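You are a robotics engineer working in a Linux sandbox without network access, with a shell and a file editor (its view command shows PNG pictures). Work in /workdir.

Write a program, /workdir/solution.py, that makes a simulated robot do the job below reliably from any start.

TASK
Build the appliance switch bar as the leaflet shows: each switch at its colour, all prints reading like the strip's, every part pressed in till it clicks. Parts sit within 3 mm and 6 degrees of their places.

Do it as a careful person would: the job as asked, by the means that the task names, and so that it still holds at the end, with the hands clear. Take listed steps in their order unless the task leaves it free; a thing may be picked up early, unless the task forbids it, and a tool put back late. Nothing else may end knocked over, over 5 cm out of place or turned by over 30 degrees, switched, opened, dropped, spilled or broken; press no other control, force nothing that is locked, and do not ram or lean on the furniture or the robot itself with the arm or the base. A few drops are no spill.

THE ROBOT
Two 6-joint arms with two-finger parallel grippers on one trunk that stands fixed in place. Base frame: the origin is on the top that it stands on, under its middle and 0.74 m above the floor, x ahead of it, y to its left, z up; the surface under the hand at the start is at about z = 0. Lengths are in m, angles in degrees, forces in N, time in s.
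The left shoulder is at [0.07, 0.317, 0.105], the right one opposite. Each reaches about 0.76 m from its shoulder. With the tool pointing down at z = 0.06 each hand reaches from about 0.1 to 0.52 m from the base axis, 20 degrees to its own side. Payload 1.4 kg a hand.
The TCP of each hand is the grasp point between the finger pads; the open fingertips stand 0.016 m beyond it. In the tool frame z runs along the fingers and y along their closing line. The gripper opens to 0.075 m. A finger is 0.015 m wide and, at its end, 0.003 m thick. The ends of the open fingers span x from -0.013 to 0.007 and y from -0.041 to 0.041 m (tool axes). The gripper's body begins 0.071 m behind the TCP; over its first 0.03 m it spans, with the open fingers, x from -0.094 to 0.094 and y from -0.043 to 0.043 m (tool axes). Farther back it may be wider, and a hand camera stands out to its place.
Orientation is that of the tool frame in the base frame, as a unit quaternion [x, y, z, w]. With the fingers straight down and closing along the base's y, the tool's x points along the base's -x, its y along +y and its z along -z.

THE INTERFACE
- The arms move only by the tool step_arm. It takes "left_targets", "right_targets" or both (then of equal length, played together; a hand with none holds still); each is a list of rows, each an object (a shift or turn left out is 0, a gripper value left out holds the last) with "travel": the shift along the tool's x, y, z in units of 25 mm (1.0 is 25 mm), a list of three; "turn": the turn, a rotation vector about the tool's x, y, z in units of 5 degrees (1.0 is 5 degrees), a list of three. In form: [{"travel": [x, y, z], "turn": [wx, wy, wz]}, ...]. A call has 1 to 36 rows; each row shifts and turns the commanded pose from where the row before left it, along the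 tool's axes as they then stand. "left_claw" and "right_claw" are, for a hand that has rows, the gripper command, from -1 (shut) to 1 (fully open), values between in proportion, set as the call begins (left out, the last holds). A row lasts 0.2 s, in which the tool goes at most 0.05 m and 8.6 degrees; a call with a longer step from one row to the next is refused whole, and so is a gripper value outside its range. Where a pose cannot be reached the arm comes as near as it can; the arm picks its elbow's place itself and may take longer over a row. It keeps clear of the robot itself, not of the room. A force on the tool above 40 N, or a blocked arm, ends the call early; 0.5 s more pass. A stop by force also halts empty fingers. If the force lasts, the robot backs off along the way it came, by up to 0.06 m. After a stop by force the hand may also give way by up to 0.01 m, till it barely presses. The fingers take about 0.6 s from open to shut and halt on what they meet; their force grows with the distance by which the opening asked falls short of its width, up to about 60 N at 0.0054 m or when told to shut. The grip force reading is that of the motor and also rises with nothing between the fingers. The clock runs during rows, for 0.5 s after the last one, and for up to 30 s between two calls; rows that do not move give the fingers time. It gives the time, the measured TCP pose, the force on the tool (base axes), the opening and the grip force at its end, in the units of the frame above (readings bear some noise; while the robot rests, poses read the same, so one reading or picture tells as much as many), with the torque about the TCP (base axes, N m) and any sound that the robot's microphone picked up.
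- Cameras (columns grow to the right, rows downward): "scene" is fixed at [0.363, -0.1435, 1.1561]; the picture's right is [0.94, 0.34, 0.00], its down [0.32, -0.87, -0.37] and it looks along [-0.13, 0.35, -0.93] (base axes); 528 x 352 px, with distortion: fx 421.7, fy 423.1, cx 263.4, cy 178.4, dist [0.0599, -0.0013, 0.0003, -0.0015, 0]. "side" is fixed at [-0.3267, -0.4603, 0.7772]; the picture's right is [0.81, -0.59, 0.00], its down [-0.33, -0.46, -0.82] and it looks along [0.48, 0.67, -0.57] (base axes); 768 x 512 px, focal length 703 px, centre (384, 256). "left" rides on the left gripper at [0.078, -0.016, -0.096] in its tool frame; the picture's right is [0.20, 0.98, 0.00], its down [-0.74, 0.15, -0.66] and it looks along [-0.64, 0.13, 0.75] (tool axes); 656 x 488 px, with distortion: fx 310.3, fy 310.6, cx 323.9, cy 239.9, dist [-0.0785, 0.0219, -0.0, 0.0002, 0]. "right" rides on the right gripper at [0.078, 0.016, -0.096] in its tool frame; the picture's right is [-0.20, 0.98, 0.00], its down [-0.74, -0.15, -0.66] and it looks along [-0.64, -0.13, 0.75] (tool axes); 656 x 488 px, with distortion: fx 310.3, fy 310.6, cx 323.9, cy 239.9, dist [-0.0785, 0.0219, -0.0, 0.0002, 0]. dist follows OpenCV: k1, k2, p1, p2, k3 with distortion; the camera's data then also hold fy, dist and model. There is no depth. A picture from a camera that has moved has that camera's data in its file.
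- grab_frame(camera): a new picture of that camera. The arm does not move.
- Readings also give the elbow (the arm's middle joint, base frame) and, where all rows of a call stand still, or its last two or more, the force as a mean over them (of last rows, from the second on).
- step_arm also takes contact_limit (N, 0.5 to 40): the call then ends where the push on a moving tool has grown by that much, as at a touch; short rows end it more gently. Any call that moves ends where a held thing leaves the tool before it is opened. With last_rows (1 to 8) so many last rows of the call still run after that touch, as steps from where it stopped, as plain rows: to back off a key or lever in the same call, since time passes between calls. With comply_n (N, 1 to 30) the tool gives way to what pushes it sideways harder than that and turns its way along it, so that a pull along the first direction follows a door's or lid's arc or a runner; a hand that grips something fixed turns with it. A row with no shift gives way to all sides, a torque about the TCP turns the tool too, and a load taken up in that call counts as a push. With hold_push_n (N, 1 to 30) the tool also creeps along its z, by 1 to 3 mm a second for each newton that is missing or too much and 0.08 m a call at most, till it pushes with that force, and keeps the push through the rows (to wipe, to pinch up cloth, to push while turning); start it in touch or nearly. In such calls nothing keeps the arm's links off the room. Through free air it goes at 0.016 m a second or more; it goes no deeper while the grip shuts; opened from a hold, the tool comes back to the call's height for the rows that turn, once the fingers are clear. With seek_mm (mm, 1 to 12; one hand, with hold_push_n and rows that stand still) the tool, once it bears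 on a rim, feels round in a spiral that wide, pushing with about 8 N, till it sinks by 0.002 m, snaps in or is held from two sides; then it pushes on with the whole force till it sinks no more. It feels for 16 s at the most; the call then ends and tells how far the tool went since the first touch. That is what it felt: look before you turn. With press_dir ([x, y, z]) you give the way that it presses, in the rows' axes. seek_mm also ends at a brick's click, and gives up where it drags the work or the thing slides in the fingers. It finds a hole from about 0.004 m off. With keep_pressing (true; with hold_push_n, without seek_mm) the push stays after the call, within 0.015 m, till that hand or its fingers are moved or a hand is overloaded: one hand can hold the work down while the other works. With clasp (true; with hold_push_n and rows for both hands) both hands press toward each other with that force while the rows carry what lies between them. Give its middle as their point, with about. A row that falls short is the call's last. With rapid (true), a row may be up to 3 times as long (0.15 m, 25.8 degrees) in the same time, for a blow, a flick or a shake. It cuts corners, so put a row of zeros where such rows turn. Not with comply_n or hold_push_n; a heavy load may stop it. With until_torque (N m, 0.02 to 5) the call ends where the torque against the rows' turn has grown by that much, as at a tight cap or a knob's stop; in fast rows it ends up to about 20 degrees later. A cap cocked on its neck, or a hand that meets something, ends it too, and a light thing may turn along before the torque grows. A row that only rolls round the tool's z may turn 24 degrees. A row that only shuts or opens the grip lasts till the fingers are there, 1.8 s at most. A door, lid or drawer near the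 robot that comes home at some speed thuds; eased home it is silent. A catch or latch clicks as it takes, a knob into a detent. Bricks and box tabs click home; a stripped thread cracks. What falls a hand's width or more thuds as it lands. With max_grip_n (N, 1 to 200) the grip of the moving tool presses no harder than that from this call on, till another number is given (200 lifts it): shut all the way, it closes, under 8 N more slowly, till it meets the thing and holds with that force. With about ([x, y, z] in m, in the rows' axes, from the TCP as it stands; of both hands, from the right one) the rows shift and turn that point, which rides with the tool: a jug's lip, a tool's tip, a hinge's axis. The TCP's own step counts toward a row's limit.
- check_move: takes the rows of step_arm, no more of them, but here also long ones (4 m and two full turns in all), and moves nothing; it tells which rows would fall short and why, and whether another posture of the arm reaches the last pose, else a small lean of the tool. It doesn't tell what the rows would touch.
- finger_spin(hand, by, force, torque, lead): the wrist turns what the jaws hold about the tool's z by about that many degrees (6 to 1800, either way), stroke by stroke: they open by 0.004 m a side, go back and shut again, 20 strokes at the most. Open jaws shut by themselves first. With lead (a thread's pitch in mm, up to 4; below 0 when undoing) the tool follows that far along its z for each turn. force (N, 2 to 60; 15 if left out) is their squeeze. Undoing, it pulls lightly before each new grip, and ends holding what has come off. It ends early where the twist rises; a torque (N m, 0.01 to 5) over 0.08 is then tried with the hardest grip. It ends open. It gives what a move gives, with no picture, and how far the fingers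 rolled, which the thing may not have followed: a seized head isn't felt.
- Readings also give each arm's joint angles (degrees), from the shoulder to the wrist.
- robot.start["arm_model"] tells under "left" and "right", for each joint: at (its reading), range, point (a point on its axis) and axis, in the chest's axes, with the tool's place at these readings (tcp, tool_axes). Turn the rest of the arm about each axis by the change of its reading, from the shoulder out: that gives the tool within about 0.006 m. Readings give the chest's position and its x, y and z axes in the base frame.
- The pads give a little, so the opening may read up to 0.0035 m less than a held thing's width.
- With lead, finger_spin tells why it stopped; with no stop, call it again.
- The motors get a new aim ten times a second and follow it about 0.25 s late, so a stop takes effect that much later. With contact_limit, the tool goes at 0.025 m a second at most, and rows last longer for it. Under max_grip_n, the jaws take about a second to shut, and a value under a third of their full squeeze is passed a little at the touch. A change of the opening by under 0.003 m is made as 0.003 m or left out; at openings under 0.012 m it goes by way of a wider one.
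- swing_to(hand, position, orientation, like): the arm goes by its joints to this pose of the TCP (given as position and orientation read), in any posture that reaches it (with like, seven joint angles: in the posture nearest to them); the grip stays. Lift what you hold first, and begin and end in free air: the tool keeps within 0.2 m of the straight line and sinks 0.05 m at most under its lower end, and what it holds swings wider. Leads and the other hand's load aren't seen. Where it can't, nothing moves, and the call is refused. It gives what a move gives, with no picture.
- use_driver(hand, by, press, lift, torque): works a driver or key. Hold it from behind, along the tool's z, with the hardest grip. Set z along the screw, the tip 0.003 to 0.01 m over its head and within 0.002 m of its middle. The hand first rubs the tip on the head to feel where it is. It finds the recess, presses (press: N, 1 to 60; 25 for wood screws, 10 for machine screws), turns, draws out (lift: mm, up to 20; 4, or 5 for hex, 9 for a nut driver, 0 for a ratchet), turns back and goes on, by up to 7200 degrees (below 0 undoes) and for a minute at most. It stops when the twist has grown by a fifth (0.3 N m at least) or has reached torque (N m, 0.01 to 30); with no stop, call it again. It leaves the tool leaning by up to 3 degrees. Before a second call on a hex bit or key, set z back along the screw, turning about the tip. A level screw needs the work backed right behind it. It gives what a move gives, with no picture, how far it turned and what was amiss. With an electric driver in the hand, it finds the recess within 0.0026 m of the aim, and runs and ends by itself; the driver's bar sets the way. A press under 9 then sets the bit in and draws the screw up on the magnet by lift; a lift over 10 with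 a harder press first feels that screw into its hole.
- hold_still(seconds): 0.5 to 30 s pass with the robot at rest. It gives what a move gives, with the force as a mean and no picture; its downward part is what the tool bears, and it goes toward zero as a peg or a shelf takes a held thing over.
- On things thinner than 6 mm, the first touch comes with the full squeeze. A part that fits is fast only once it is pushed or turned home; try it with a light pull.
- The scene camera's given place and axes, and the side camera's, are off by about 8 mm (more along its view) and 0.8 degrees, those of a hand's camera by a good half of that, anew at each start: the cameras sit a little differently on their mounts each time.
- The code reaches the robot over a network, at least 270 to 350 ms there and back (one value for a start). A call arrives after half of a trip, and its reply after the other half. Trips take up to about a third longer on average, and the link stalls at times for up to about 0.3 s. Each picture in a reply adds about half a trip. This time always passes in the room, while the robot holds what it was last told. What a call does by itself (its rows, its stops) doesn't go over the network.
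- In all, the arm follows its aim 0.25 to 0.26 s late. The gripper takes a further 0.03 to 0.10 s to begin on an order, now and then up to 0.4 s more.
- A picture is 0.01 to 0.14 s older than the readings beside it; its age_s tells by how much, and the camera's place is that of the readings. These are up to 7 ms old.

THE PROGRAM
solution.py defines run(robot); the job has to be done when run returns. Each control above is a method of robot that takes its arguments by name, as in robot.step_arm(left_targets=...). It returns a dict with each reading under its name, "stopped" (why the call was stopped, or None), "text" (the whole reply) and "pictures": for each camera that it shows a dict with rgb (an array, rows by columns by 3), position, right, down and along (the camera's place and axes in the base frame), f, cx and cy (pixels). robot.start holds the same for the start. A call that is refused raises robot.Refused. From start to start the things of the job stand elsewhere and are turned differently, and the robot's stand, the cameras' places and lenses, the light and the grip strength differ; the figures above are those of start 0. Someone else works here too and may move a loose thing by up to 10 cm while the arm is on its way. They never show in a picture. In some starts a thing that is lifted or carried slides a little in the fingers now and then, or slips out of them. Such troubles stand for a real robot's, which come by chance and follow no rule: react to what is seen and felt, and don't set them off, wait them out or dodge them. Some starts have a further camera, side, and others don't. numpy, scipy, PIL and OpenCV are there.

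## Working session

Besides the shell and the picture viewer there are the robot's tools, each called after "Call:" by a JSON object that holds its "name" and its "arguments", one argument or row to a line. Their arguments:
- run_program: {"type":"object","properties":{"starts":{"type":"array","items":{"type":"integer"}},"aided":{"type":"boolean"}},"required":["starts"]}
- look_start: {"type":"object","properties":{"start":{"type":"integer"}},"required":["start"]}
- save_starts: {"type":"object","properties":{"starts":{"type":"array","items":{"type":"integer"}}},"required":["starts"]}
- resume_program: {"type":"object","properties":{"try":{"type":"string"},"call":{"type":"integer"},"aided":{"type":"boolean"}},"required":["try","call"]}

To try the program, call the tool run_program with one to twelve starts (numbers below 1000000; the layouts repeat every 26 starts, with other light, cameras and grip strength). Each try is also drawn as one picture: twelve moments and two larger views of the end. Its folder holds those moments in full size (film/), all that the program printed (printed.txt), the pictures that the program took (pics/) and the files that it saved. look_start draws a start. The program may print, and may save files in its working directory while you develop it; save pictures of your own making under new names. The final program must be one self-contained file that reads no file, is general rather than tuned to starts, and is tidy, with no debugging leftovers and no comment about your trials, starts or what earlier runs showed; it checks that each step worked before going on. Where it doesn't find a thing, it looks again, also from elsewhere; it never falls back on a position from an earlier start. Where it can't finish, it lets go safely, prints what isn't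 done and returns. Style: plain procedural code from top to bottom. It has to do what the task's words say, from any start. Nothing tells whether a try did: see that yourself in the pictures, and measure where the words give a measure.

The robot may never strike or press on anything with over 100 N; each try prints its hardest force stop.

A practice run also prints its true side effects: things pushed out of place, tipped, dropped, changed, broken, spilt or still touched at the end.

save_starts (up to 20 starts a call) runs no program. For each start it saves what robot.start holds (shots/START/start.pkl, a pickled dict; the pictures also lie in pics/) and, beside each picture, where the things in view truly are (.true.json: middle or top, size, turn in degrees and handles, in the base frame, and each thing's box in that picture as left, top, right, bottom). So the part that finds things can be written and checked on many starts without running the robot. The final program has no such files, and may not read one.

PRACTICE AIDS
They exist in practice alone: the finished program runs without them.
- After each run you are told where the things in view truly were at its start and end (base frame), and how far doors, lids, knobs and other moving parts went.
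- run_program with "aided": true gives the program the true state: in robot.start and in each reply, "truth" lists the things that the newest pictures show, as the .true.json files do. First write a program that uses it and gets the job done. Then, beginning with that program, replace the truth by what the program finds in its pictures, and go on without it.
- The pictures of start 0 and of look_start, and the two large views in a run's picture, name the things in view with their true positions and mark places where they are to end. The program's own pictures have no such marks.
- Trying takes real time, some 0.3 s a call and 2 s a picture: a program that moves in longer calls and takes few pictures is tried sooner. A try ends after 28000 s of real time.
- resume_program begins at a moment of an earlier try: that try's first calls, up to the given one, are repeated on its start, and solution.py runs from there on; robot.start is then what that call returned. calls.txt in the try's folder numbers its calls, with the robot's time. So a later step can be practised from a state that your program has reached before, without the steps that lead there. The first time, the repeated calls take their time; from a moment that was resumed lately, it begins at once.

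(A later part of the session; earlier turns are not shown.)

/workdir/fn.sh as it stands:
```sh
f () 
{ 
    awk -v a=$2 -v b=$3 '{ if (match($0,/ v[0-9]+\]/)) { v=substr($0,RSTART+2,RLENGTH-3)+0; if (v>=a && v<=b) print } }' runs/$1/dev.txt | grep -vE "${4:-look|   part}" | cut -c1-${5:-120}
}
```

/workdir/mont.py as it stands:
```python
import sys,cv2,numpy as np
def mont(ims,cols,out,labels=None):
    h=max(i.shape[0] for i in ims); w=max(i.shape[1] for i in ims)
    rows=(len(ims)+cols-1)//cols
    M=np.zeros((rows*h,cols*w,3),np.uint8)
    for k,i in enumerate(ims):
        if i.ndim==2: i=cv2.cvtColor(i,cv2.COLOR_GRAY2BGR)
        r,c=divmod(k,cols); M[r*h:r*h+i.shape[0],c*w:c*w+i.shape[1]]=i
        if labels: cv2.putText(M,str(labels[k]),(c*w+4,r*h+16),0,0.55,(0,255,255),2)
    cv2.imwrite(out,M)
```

Call:
{"name": "run_program", "arguments": {
  "starts": [19,20,21,22,25,2],
  "aided": true
}}

```text
start 19: the program ran to its end; ended at 1168 s after 193 calls; force stops 0; side effects: none; picture: runs/031_start19/film.png
truly, at the start (base frame, m): cable grommet middle [0.169, 0.238, 0.008], turned 169.0 degrees; cable grommet middle [0.286, 0.03, 0.008], turned -85.0 degrees; grid frame middle [0.42, 0.465, 0.017], turned -90.0 degrees; red oven switch module middle [0.343, -0.048, 0.012], turned -95.0 degrees; blue fridge switch module middle [0.206, 0.314, 0.012], turned 167.0 degrees; green washer switch module middle [0.28, 0.702, 0.012], turned -45.0 degrees; yellow hood switch module middle [0.039, 0.613, 0.012], turned 172.0 degrees; fuse module middle [0.236, 0.532, 0.012], turned 59.0 degrees; fuse module middle [0.135, 0.621, 0.012], turned -3.0 degrees; fuse module middle [0.255, 0.109, 0.012], turned -18.0 degrees; fuse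 module middle [0.306, 0.563, 0.012], turned 75.0 degrees; clip-on face plate middle [0.42, 0.155, 0.017], turned -90.0 degrees; red tap valve middle [0.415, -0.25, 0.035], turned -90.0 degrees; cross handle middle [0.33, -0.265, 0.007], turned -100.0 degrees; blue tap valve middle [0.415, -0.18, 0.035], turned -90.0 degrees; spout bush middle [0.33, -0.175, 0.011], turned -90.0 degrees
truly, at the end (base frame, m): cable grommet middle [0.245, 0.237, 0.026], turned 137.0 degrees; cable grommet middle [0.285, 0.25, 0.024], turned -43.0 degrees; grid frame middle [0.42, 0.465, 0.017], turned -90.0 degrees; red oven switch module middle [0.343, -0.048, 0.012], turned -95.0 degrees; blue fridge switch module middle [0.206, 0.314, 0.012], turned 167.0 degrees; green washer switch module middle [0.28, 0.702, 0.012], turned -45.0 degrees; yellow hood switch module middle [0.039, 0.613, 0.012], turned 172.0 degrees; fuse module middle [0.236, 0.532, 0.012], turned 59.0 degrees; fuse module middle [0.135, 0.621, 0.012], turned -3.0 degrees; fuse module middle [0.255, 0.109, 0.012], turned -18.0 degrees; fuse module middle [0.306, 0.563, 0.012], turned 75.0 degrees; clip-on face plate middle [0.42, 0.155, 0.017], turned -90.0 degrees; pillar base ring middle [0.245, -0.275, 0.004], turned -90.0 degrees; cross handle middle [0.33, -0.265, 0.007], turned -100.0 degrees; blue index button middle [0.245, -0.2, 0.008], turned -90.0 degrees; spout bush middle [0.33, -0.175, 0.011], turned -90.0 degrees
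Not done, as no grommet could be fitted: grommets, grid frame, switches, fuses, face plate.

start 20: the program ran to its end; ended at 703 s after 251 calls; force stops 0; side effects: none; picture: runs/031_start20/film.png
truly, at the start (base frame, m): cable grommet middle [0.217, 0.251, 0.008], turned 15.0 degrees; cable grommet middle [0.172, 0.136, 0.008], turned 107.0 degrees; grid frame middle [0.42, 0.465, 0.017], turned -90.0 degrees; red oven switch module middle [0.362, 0.298, 0.012], turned 177.0 degrees; blue fridge switch module middle [0.125, 0.661, 0.012], turned -62.0 degrees; green washer switch module middle [0.262, 0.719, 0.012], turned 98.0 degrees; yellow hood switch module middle [0.224, 0.526, 0.012], turned -2.0 degrees; fuse module middle [0.324, 0.612, 0.012], turned -177.0 degrees; fuse module middle [0.209, 0.656, 0.012], turned -14.0 degrees; fuse module middle [0.281, 0.022, 0.012], turned -135.0 degrees; fuse module middle [0.372, 0.706, 0.012], turned -8.0 degrees; clip-on face plate middle [0.42, 0.155, 0.017], turned -90.0 degrees; red tap valve middle [0.415, -0.25, 0.035], turned -90.0 degrees; cross handle middle [0.33, -0.265, 0.007], turned -100.0 degrees; blue tap valve middle [0.415, -0.18, 0.035], turned -90.0 degrees; spout bush middle [0.33, -0.175, 0.011], turned -90.0 degrees
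truly, at the end (base frame, m): cable grommet middle [0.285, 0.25, 0.024], turned -76.0 degrees; cable grommet middle [0.293, 0.216, 0.03], turned 25.0 degrees; grid frame middle [0.42, 0.465, 0.017], turned -90.0 degrees; red oven switch module middle [0.362, 0.298, 0.012], turned 177.0 degrees; blue fridge switch module middle [0.125, 0.661, 0.012], turned -62.0 degrees; green washer switch module middle [0.262, 0.719, 0.012], turned 98.0 degrees; yellow hood switch module middle [0.224, 0.526, 0.012], turned -2.0 degrees; fuse module middle [0.324, 0.612, 0.012], turned -177.0 degrees; fuse module middle [0.209, 0.656, 0.012], turned -14.0 degrees; fuse module middle [0.281, 0.022, 0.012], turned -135.0 degrees; fuse module middle [0.372, 0.706, 0.012], turned -8.0 degrees; clip-on face plate middle [0.42, 0.155, 0.017], turned -90.0 degrees; pillar base ring middle [0.245, -0.275, 0.004], turned -90.0 degrees; cross handle middle [0.33, -0.265, 0.007], turned -100.0 degrees; blue index button middle [0.245, -0.2, 0.008], turned -90.0 degrees; spout bush middle [0.33, -0.175, 0.011], turned -90.0 degrees
Not done, as no grommet could be fitted: grommets, grid frame, switches, fuses, face plate.

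start 21: the program ran to its end; ended at 1807 s after 322 calls; force stops 0; side effects: none; picture: runs/031_start21/film.png
truly, at the start (base frame, m): cable grommet middle [0.357, 0.342, 0.008], turned -57.0 degrees; cable grommet middle [0.179, 0.218, 0.008], turned 100.0 degrees; grid frame middle [0.42, 0.465, 0.017], turned -90.0 degrees; red oven switch module middle [0.379, -0.122, 0.012], turned 13.0 degrees; blue fridge switch module middle [0.182, 0.367, 0.012], turned -112.0 degrees; green washer switch module middle [0.057, 0.649, 0.012], turned 59.0 degrees; yellow hood switch module middle [0.121, 0.474, 0.012], turned -107.0 degrees; fuse module middle [0.278, 0.509, 0.012], turned -80.0 degrees; fuse module middle [0.294, 0.716, 0.012], turned 121.0 degrees; fuse module middle [0.311, 0.044, 0.012], turned 179.0 degrees; fuse module middle [0.287, 0.587, 0.012], turned -139.0 degrees; clip-on face plate middle [0.42, 0.155, 0.017], turned -90.0 degrees; red tap valve middle [0.415, -0.25, 0.035], turned -90.0 degrees; cross handle middle [0.33, -0.265, 0.007], turned -100.0 degrees; blue tap valve middle [0.415, -0.18, 0.035], turned -90.0 degrees; spout bush middle [0.33, -0.175, 0.011], turned -90.0 degrees
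truly, at the end (base frame, m): cable grommet middle [0.289, 0.363, 0.03], turned -92.0 degrees; cable grommet middle [0.285, 0.25, 0.024], turned 102.0 degrees; grid frame middle [0.42, 0.465, 0.017], turned -90.0 degrees; red oven switch module middle [0.379, -0.122, 0.012], turned 13.0 degrees; blue fridge switch module middle [0.182, 0.367, 0.012], turned -112.0 degrees; green washer switch module middle [0.057, 0.649, 0.012], turned 59.0 degrees; yellow hood switch module middle [0.121, 0.474, 0.012], turned -107.0 degrees; fuse module middle [0.278, 0.509, 0.012], turned -80.0 degrees; fuse module middle [0.294, 0.716, 0.012], turned 121.0 degrees; fuse module middle [0.311, 0.044, 0.012], turned 179.0 degrees; fuse module middle [0.287, 0.587, 0.012], turned -139.0 degrees; clip-on face plate middle [0.42, 0.155, 0.017], turned -90.0 degrees; pillar base ring middle [0.245, -0.275, 0.004], turned -90.0 degrees; cross handle middle [0.33, -0.265, 0.007], turned -100.0 degrees; blue index button middle [0.245, -0.2, 0.008], turned -90.0 degrees; spout bush middle [0.33, -0.175, 0.011], turned -90.0 degrees
Not done, as no grommet could be fitted: grommets, grid frame, switches, fuses, face plate.

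start 22: the program ran to its end; ended at 411 s after 200 calls; force stops 0; side effects: none; picture: runs/031_start22/film.png
truly, at the start (base frame, m): cable grommet middle [0.213, 0.157, 0.008], turned -133.0 degrees; cable grommet middle [0.413, -0.035, 0.008], turned -36.0 degrees; grid frame middle [0.423, 0.472, 0.017], turned -90.0 degrees; red oven switch module middle [0.271, -0.011, 0.012], turned -136.0 degrees; blue fridge switch module middle [0.218, 0.551, 0.012], turned -37.0 degrees; green washer switch module middle [0.301, 0.514, 0.012], turned 152.0 degrees; yellow hood switch module middle [0.221, 0.655, 0.012], turned -133.0 degrees; fuse module middle [0.305, 0.608, 0.012], turned -124.0 degrees; fuse module middle [0.37, 0.717, 0.012], turned -154.0 degrees; fuse module middle [0.077, 0.075, 0.012], turned -150.0 degrees; fuse module middle [0.142, 0.313, 0.012], turned 105.0 degrees; clip-on face plate middle [0.42, 0.155, 0.017], turned -90.0 degrees; red tap valve middle [0.415, -0.25, 0.035], turned -90.0 degrees; cross handle middle [0.33, -0.265, 0.007], turned -100.0 degrees; blue tap valve middle [0.415, -0.18, 0.035], turned -90.0 degrees; spout bush middle [0.33, -0.175, 0.011], turned -90.0 degrees
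truly, at the end (base frame, m): cable grommet middle [0.285, 0.37, 0.024], turned 66.0 degrees; cable grommet middle [0.285, 0.25, 0.024], turned 11.0 degrees; grid frame middle [0.4, 0.357, 0.02], turned -91.0 degrees; red oven switch module middle [0.271, -0.011, 0.012], turned -136.0 degrees; blue fridge switch module middle [0.218, 0.551, 0.012], turned -37.0 degrees; green washer switch module middle [0.301, 0.514, 0.012], turned 152.0 degrees; yellow hood switch module middle [0.221, 0.655, 0.012], turned -133.0 degrees; fuse module middle [0.305, 0.608, 0.012], turned -124.0 degrees; fuse module middle [0.37, 0.717, 0.012], turned -154.0 degrees; fuse module middle [0.077, 0.075, 0.012], turned -150.0 degrees; fuse module middle [0.142, 0.313, 0.012], turned 105.0 degrees; clip-on face plate middle [0.42, 0.155, 0.017], turned -90.0 degrees; pillar base ring middle [0.245, -0.275, 0.004], turned -90.0 degrees; cross handle middle [0.33, -0.265, 0.007], turned -100.0 degrees; blue index button middle [0.245, -0.2, 0.008], turned -90.0 degrees; spout bush middle [0.33, -0.175, 0.011], turned -90.0 degrees
Not done, as no grid could be fitted: grid frame, switches, fuses, face plate.

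start 25: the program ran to its end; ended at 1392 s after 664 calls; force stops 0; side effects: none; picture: runs/031_start25/film.png
truly, at the start (base frame, m): cable grommet middle [0.089, 0.043, 0.008], turned 158.0 degrees; cable grommet middle [0.236, 0.063, 0.008], turned 12.0 degrees; grid frame middle [0.42, 0.465, 0.017], turned -90.0 degrees; red oven switch module middle [0.31, -0.063, 0.012], turned -121.0 degrees; blue fridge switch module middle [0.208, 0.424, 0.012], turned -170.0 degrees; green washer switch module middle [0.251, 0.642, 0.012], turned 155.0 degrees; yellow hood switch module middle [0.371, 0.766, 0.012], turned 147.0 degrees; fuse module middle [0.428, 0.65, 0.012], turned -129.0 degrees; fuse module middle [0.239, 0.739, 0.012], turned 49.0 degrees; fuse module middle [0.305, 0.016, 0.012], turned -86.0 degrees; fuse module middle [0.314, 0.62, 0.012], turned 7.0 degrees; clip-on face plate middle [0.42, 0.155, 0.017], turned -90.0 degrees; red tap valve middle [0.415, -0.25, 0.035], turned -90.0 degrees; cross handle middle [0.33, -0.265, 0.007], turned -100.0 degrees; blue tap valve middle [0.415, -0.18, 0.035], turned -90.0 degrees; spout bush middle [0.33, -0.175, 0.011], turned -90.0 degrees
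truly, at the end (base frame, m): cable grommet middle [0.285, 0.37, 0.024], turned -169.0 degrees; cable grommet middle [0.285, 0.25, 0.024], turned 72.0 degrees; grid frame middle [0.285, 0.31, 0.053], turned -90.0 degrees; red oven switch module middle [0.285, 0.401, 0.053], turned -90.0 degrees; blue fridge switch module middle [0.285, 0.349, 0.053], turned -90.0 degrees; green washer switch module middle [0.285, 0.297, 0.053], turned -90.0 degrees; yellow hood switch module middle [0.285, 0.245, 0.053], turned -90.0 degrees; fuse module middle [0.285, 0.271, 0.052], turned -90.0 degrees; fuse module middle [0.285, 0.323, 0.052], turned -90.0 degrees; fuse module middle [0.285, 0.219, 0.052], turned -90.0 degrees; fuse module middle [0.285, 0.375, 0.052], turned -90.0 degrees; clip-on face plate middle [0.327, 0.279, 0.044], turned -90.0 degrees; pillar base ring middle [0.245, -0.275, 0.004], turned -90.0 degrees; cross handle middle [0.33, -0.265, 0.007], turned -100.0 degrees; blue index button middle [0.245, -0.2, 0.008], turned -90.0 degrees; spout bush middle [0.33, -0.175, 0.011], turned -90.0 degrees
Not done, as no plate could be fitted: face plate.

start 2: the program ran to its end; ended at 1585 s after 754 calls; force stops 0; side effects: none; picture: runs/031_start2/film.png
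truly, at the start (base frame, m): cable grommet middle [0.419, -0.044, 0.008], turned 18.0 degrees; cable grommet middle [0.204, 0.244, 0.008], turned -14.0 degrees; grid frame middle [0.42, 0.465, 0.017], turned -90.0 degrees; red oven switch module middle [0.338, 0.13, 0.012], turned 166.0 degrees; blue fridge switch module middle [0.341, 0.672, 0.012], turned 82.0 degrees; green washer switch module middle [0.36, 0.293, 0.012], turned -1.0 degrees; yellow hood switch module middle [0.135, 0.545, 0.012], turned -68.0 degrees; fuse module middle [0.254, 0.635, 0.012], turned 158.0 degrees; fuse module middle [0.268, 0.52, 0.012], turned 73.0 degrees; fuse module middle [0.089, 0.153, 0.012], turned -4.0 degrees; fuse module middle [0.338, 0.562, 0.012], turned -152.0 degrees; clip-on face plate middle [0.42, 0.155, 0.017], turned -90.0 degrees; red tap valve middle [0.415, -0.25, 0.035], turned -90.0 degrees; cross handle middle [0.33, -0.265, 0.007], turned -100.0 degrees; blue tap valve middle [0.415, -0.18, 0.035], turned -90.0 degrees; spout bush middle [0.33, -0.175, 0.011], turned -90.0 degrees
truly, at the end (base frame, m): cable grommet middle [0.285, 0.37, 0.024], turned -44.0 degrees; cable grommet middle [0.285, 0.25, 0.024], turned -30.0 degrees; grid frame middle [0.285, 0.31, 0.053], turned -90.0 degrees; red oven switch module middle [0.285, 0.401, 0.053], turned -90.0 degrees; blue fridge switch module middle [0.285, 0.349, 0.053], turned -90.0 degrees; green washer switch module middle [0.285, 0.297, 0.053], turned -90.0 degrees; yellow hood switch module middle [0.285, 0.245, 0.053], turned -90.0 degrees; fuse module middle [0.285, 0.271, 0.052], turned -90.0 degrees; fuse module middle [0.285, 0.323, 0.052], turned -90.0 degrees; fuse module middle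 [0.285, 0.219, 0.052], turned -90.0 degrees; fuse module middle [0.285, 0.375, 0.052], turned -90.0 degrees; clip-on face plate middle [0.384, 0.215, 0.012], turned -90.0 degrees; pillar base ring middle [0.245, -0.275, 0.004], turned -90.0 degrees; cross handle middle [0.33, -0.265, 0.007], turned -100.0 degrees; blue index button middle [0.245, -0.2, 0.008], turned -90.0 degrees; spout bush middle [0.33, -0.175, 0.011], turned -90.0 degrees
Not done, as no plate could be fitted: face plate.
```

```bash
cd /workdir; python sm.py 031 | cut -c1-330; . ./fn.sh; for s in 19 20 21; do echo == $s; grep -E "DROP|FALLEN.*array|RECONS" runs/031_start$s/dev.txt | cut -c1-170 | head -8; done
```

```text
031_start19 .
   DROP-gro !slip@13 fallen .GRO .!has left fingers@28 fallen .!no clear way for arm@32 nograsp@32 .!no clear way for arm@32 !can't be got at@32 shove@32 lost@33 !can't be got atx52@33  real time 1493 cpu 889 
031_start2 .GRO .
   DROP-gro !slip@23 .
   DROP-gro !slip@28 nograsp@30 shove@30 ..lost@36 recons .GRO .GRI .
   DROP-gre !slip@49 .lost@51 recons ..
   DROP-gre !slip@54 .recons ...BLU ...RED nograsp@74 .
   DROP-gre !slip@76 nograsp@77 ......YEL ....b GRE .FUS ...FUS .!no clear way for arm@122 ...FUS .!no clear way for arm@134 ...b FUS .
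   DROP-pla !slip@152 nograspx39@153  real time 1122 cpu 201 
031_start20 .
   DROP-gro !slip@13 .
   DROP-gro !slip@16 fallen? fallen nograspx2@20 shove@20 lost@21 .lost@22 ...b !did not go in@38 GRO nograsp@44 shove@44 !no clear way for arm@44 shove@44 !no clear way for arm@44 shove@44 !no clear way for arm@44 shove@44 !no clear way for arm@48 shove@48 !no clear way for arm@48 shove@48 !no clear way for arm@48 shove@48 !no 
031_start21 .
   DROP-gro !slip@16 .GRO nograsp@25 shove@25 lost@26 recons .!has left fingers@28 .lost@31 recons .
   DROP-gro !slip@33 .lost@38 nograsp@42 shove@42 lost@43 nograsp@59 shove@59 !no clear way for arm@63 shove@63 !no clear way for arm@63 shove@63 !no clear way for arm@63 shove@63 !no clear way for arm@63 shove@63 !no clear way for arm@63 shove@63 !no clear way for arm@63 shove@63 !no clear way for arm@63 shove@63 !no clear way 
031_start22 .
   DROP-gro !slip@22 .
   DROP-gro !slip@26 .GRO .!no clear way for arm@34 ..lost@38 recons .GRO .
   DROP-gri !slip@45 nograspx39@46  real time 325 cpu 76 
031_start25 .GRO .GRO .
   DROP-gri !slip@29 .GRI .
   DROP-blu !slip@37 ...
   DROP-blu !slip@46 .BLU ...
   DROP-gre !slip@59 nograspx2@60 ...RED ...YEL ...b GRE ...FUS ..FUS ..FUS ....FUS .
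   DROP-pla !slip@137 nograspx39@138  real time 934 cpu 121 
== 19
[56 99s v13] DROP grommet [ 78.6 -48.8  81.3]
[73 125s v18]   FALLEN grommet (array([ 77.5, -51.5,  33.9]), array([-0.1, -0.2, -1. ]), np.float64(0.7))
[126 219s v32]   FALLEN grommet (array([ 11.1, -47.1,  30.3]), array([-0.8,  0.5,  0.4]), np.float64(0.8117647058823529))
== 20
[53 97s v13] DROP grommet [ 58.7 -64.9  54. ]
[69 126s v16] DROP grommet [ 82.9 -11.7  76.5]
[83 143s v20]   FALLEN grommet (array([69.7, -7.5, 28.1]), array([ 0.4, -0.7,  0.6]), np.float64(0.6792452830188679))
== 21
[63 112s v16] DROP grommet [-30.6  48.4  99.1]
[102 184s v26]   RECONSIDERED 0.00 -> 0.82 [-0. -0. -1.] [-0.2 -0.   1. ] [  0.7 -17.4  19.8]
[121 220s v31]   RECONSIDERED 0.00 -> 0.72 [ 1. -0.  0.] [ 0. -0.  1.] [ -2.4 -21.2  14.7]
[133 244s v33] DROP grommet [-53.5   5.8  72.6]
```

```bash
cd /workdir; . ./fn.sh; f 031_start20 38 44 "   part|push|line|REPLY" 175 | head -24; echo; f 031_start21 42 63 "look|   part" 150 | head -12; python pv.py 031_start19 18 27 32; cp v/a.png v/b1.png; python pv.py 031_start21 42 43 59; python - <<'E'
import cv2,numpy as np
a=cv2.imread('v/b1.png');b=cv2.imread('v/a.png')
t=lambda im:[im[:488,:656],im[:488,656:1312],im[488:976,:656]]
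cv2.imwrite('v/a.png',cv2.resize(np.vstack([np.hstack(t(a)),np.hstack(t(b))]),None,fx=.75,fy=.75,interpolation=cv2.INTER_AREA))
E
```

```text
[151 306s v38] look left at [61.  -3.1 52.6] q [-15. -24. 140.  37.  -7. -16.] placed bias [ 0.1  0.3 -0.2 -0.2 -0.  -0.1]
[152 309s v38]    enter -1 reached 8.1 [-0.1  1.6] [-2.2, 1.0, 5.6]
[152 309s v38]    BLOCKED
[153 311s v38] TROUBLE the part did not go in
[155 316s v38] PLACE grommet [60.   0.  21.8] [0. 0. 1.] True 0
[158 319s v39] look left at [ 60.7 -14.1  85.3] q [-16. -27. 135.  47.  -7. -17.] placed bias [-0.   0.1  0.  -0.1  0.1 -0.1]
[158 319s v39]   hold 0.71 0.71 n 80 w 24.2 [ 0.  -0.2 -0.  -0.2  0.2  0. ]
[159 319s v40] look left at [ 60.7 -14.   85.4] q [-16. -27. 135.  47.  -7. -17.] placed bias [ 0.1  0.1  0.1 -0.1 -0.1 -0.1]
[164 327s v41] look left at [60.6 -1.8 52.9] q [-16. -24. 140.  37.  -7. -16.] placed bias [ 0.  -0.2 -0.2 -0.1  0.  -0. ]
[166 329s v42] look left at [60.3 -2.9 52.7] q [-16. -24. 140.  37.  -7. -16.] placed bias [ 0.1 -0.3 -0.1  0.   0.   0. ]
[167 332s v42]    enter -1 reached 1.7 [-0.3 -0.3] [0.8, 0.4, 2.9]
[171 340s v42]   FITTED grommet 1 of 1
[177 350s v43] look left at [ 47.8 -40.6 168.5] q [-12. -20. 110.  77.   3.  15.] placed bias [-0.1  0.5 -0.1  0.1  0.  -0.1]
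[180 356s v44] look left at [135.8 -28.1 163.4] q [-44. -12. 107.  84.  -0. 104.] placed bias [ 0.6  0.1 -0.4  0.   0.  -0. ]
[180 356s v44] NOGRASP grommet [ 305.2 -227.9   10. ] 0
[180 356s v44] SHOVE grommet [ 305.2 -227.9   10. ] left [ 6.2 48.6  0. ]
[182 364s v44]   REFUSED [-78.   3. 117.  47.  27.  -4.] goal [-78.   3. 117.  47.  27.  -4.]
[182 364s v44] TROUBLE no clear way for the arm
[183 365s v44] SHOVE grommet [ 305.2 -227.9   10. ] left [ 6.1 48.6  0. ]
[184 365s v44]   REFUSED [-81.  19.  99.  66.  29.  22.] goal [-81.  19.  99.  66.  29.  22.]
[184 365s v44] TROUBLE no clear way for the arm
[185 371s v44] SHOVE grommet [ 305.2 -227.9   10. ] left [-9.  48.2  0. ]
[186 371s v44]   REFUSED [-80.  12. 109.  54.  31.  20.] goal [-79.  12. 107.  57.  31.  21.]
[186 371s v44] TROUBLE no clear way for the arm

[164 290s v42] NOGRASP grommet [-473.5  -86.6    9.7] 0
[164 290s v42] SHOVE grommet [-473.5  -86.6    9.7] left [ 41.2 -26.6   0. ]
[168 302s v43]   refit False 0.51 grommet [ 0.  0.  0. -0. -0.  0.]
[198 353s v52]   REFUSED [-78. -59. 114.  81.  25.  -8.] goal [104. -24. 117.  85.  -1.  15.]
[200 353s v52]   REPLY step_arm None | ["left hand out of reach, approached as far as the arm can: row 21 (row 21: the arm can't take that pose from t
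[222 413s v59] NOGRASP grommet [ 343.6 -307.8   12.7] 0
[222 413s v59] SHOVE grommet [ 343.6 -307.8   12.7] right [32.7 36.5  0. ]
[237 451s v63] TROUBLE no clear way for the arm
[238 466s v63] SHOVE grommet [ 343.6 -307.8   12.7] right [33.2 36.   0. ]
[238 466s v63] TROUBLE no clear way for the arm
[239 496s v63] SHOVE grommet [ 343.6 -307.8   12.7] right [40.  28.3  0. ]
[240 496s v63]   REFUSED [131.  -4.  71.  77.  22.  -2.] goal [132.  27.  98.  71.  37.   3.]
```

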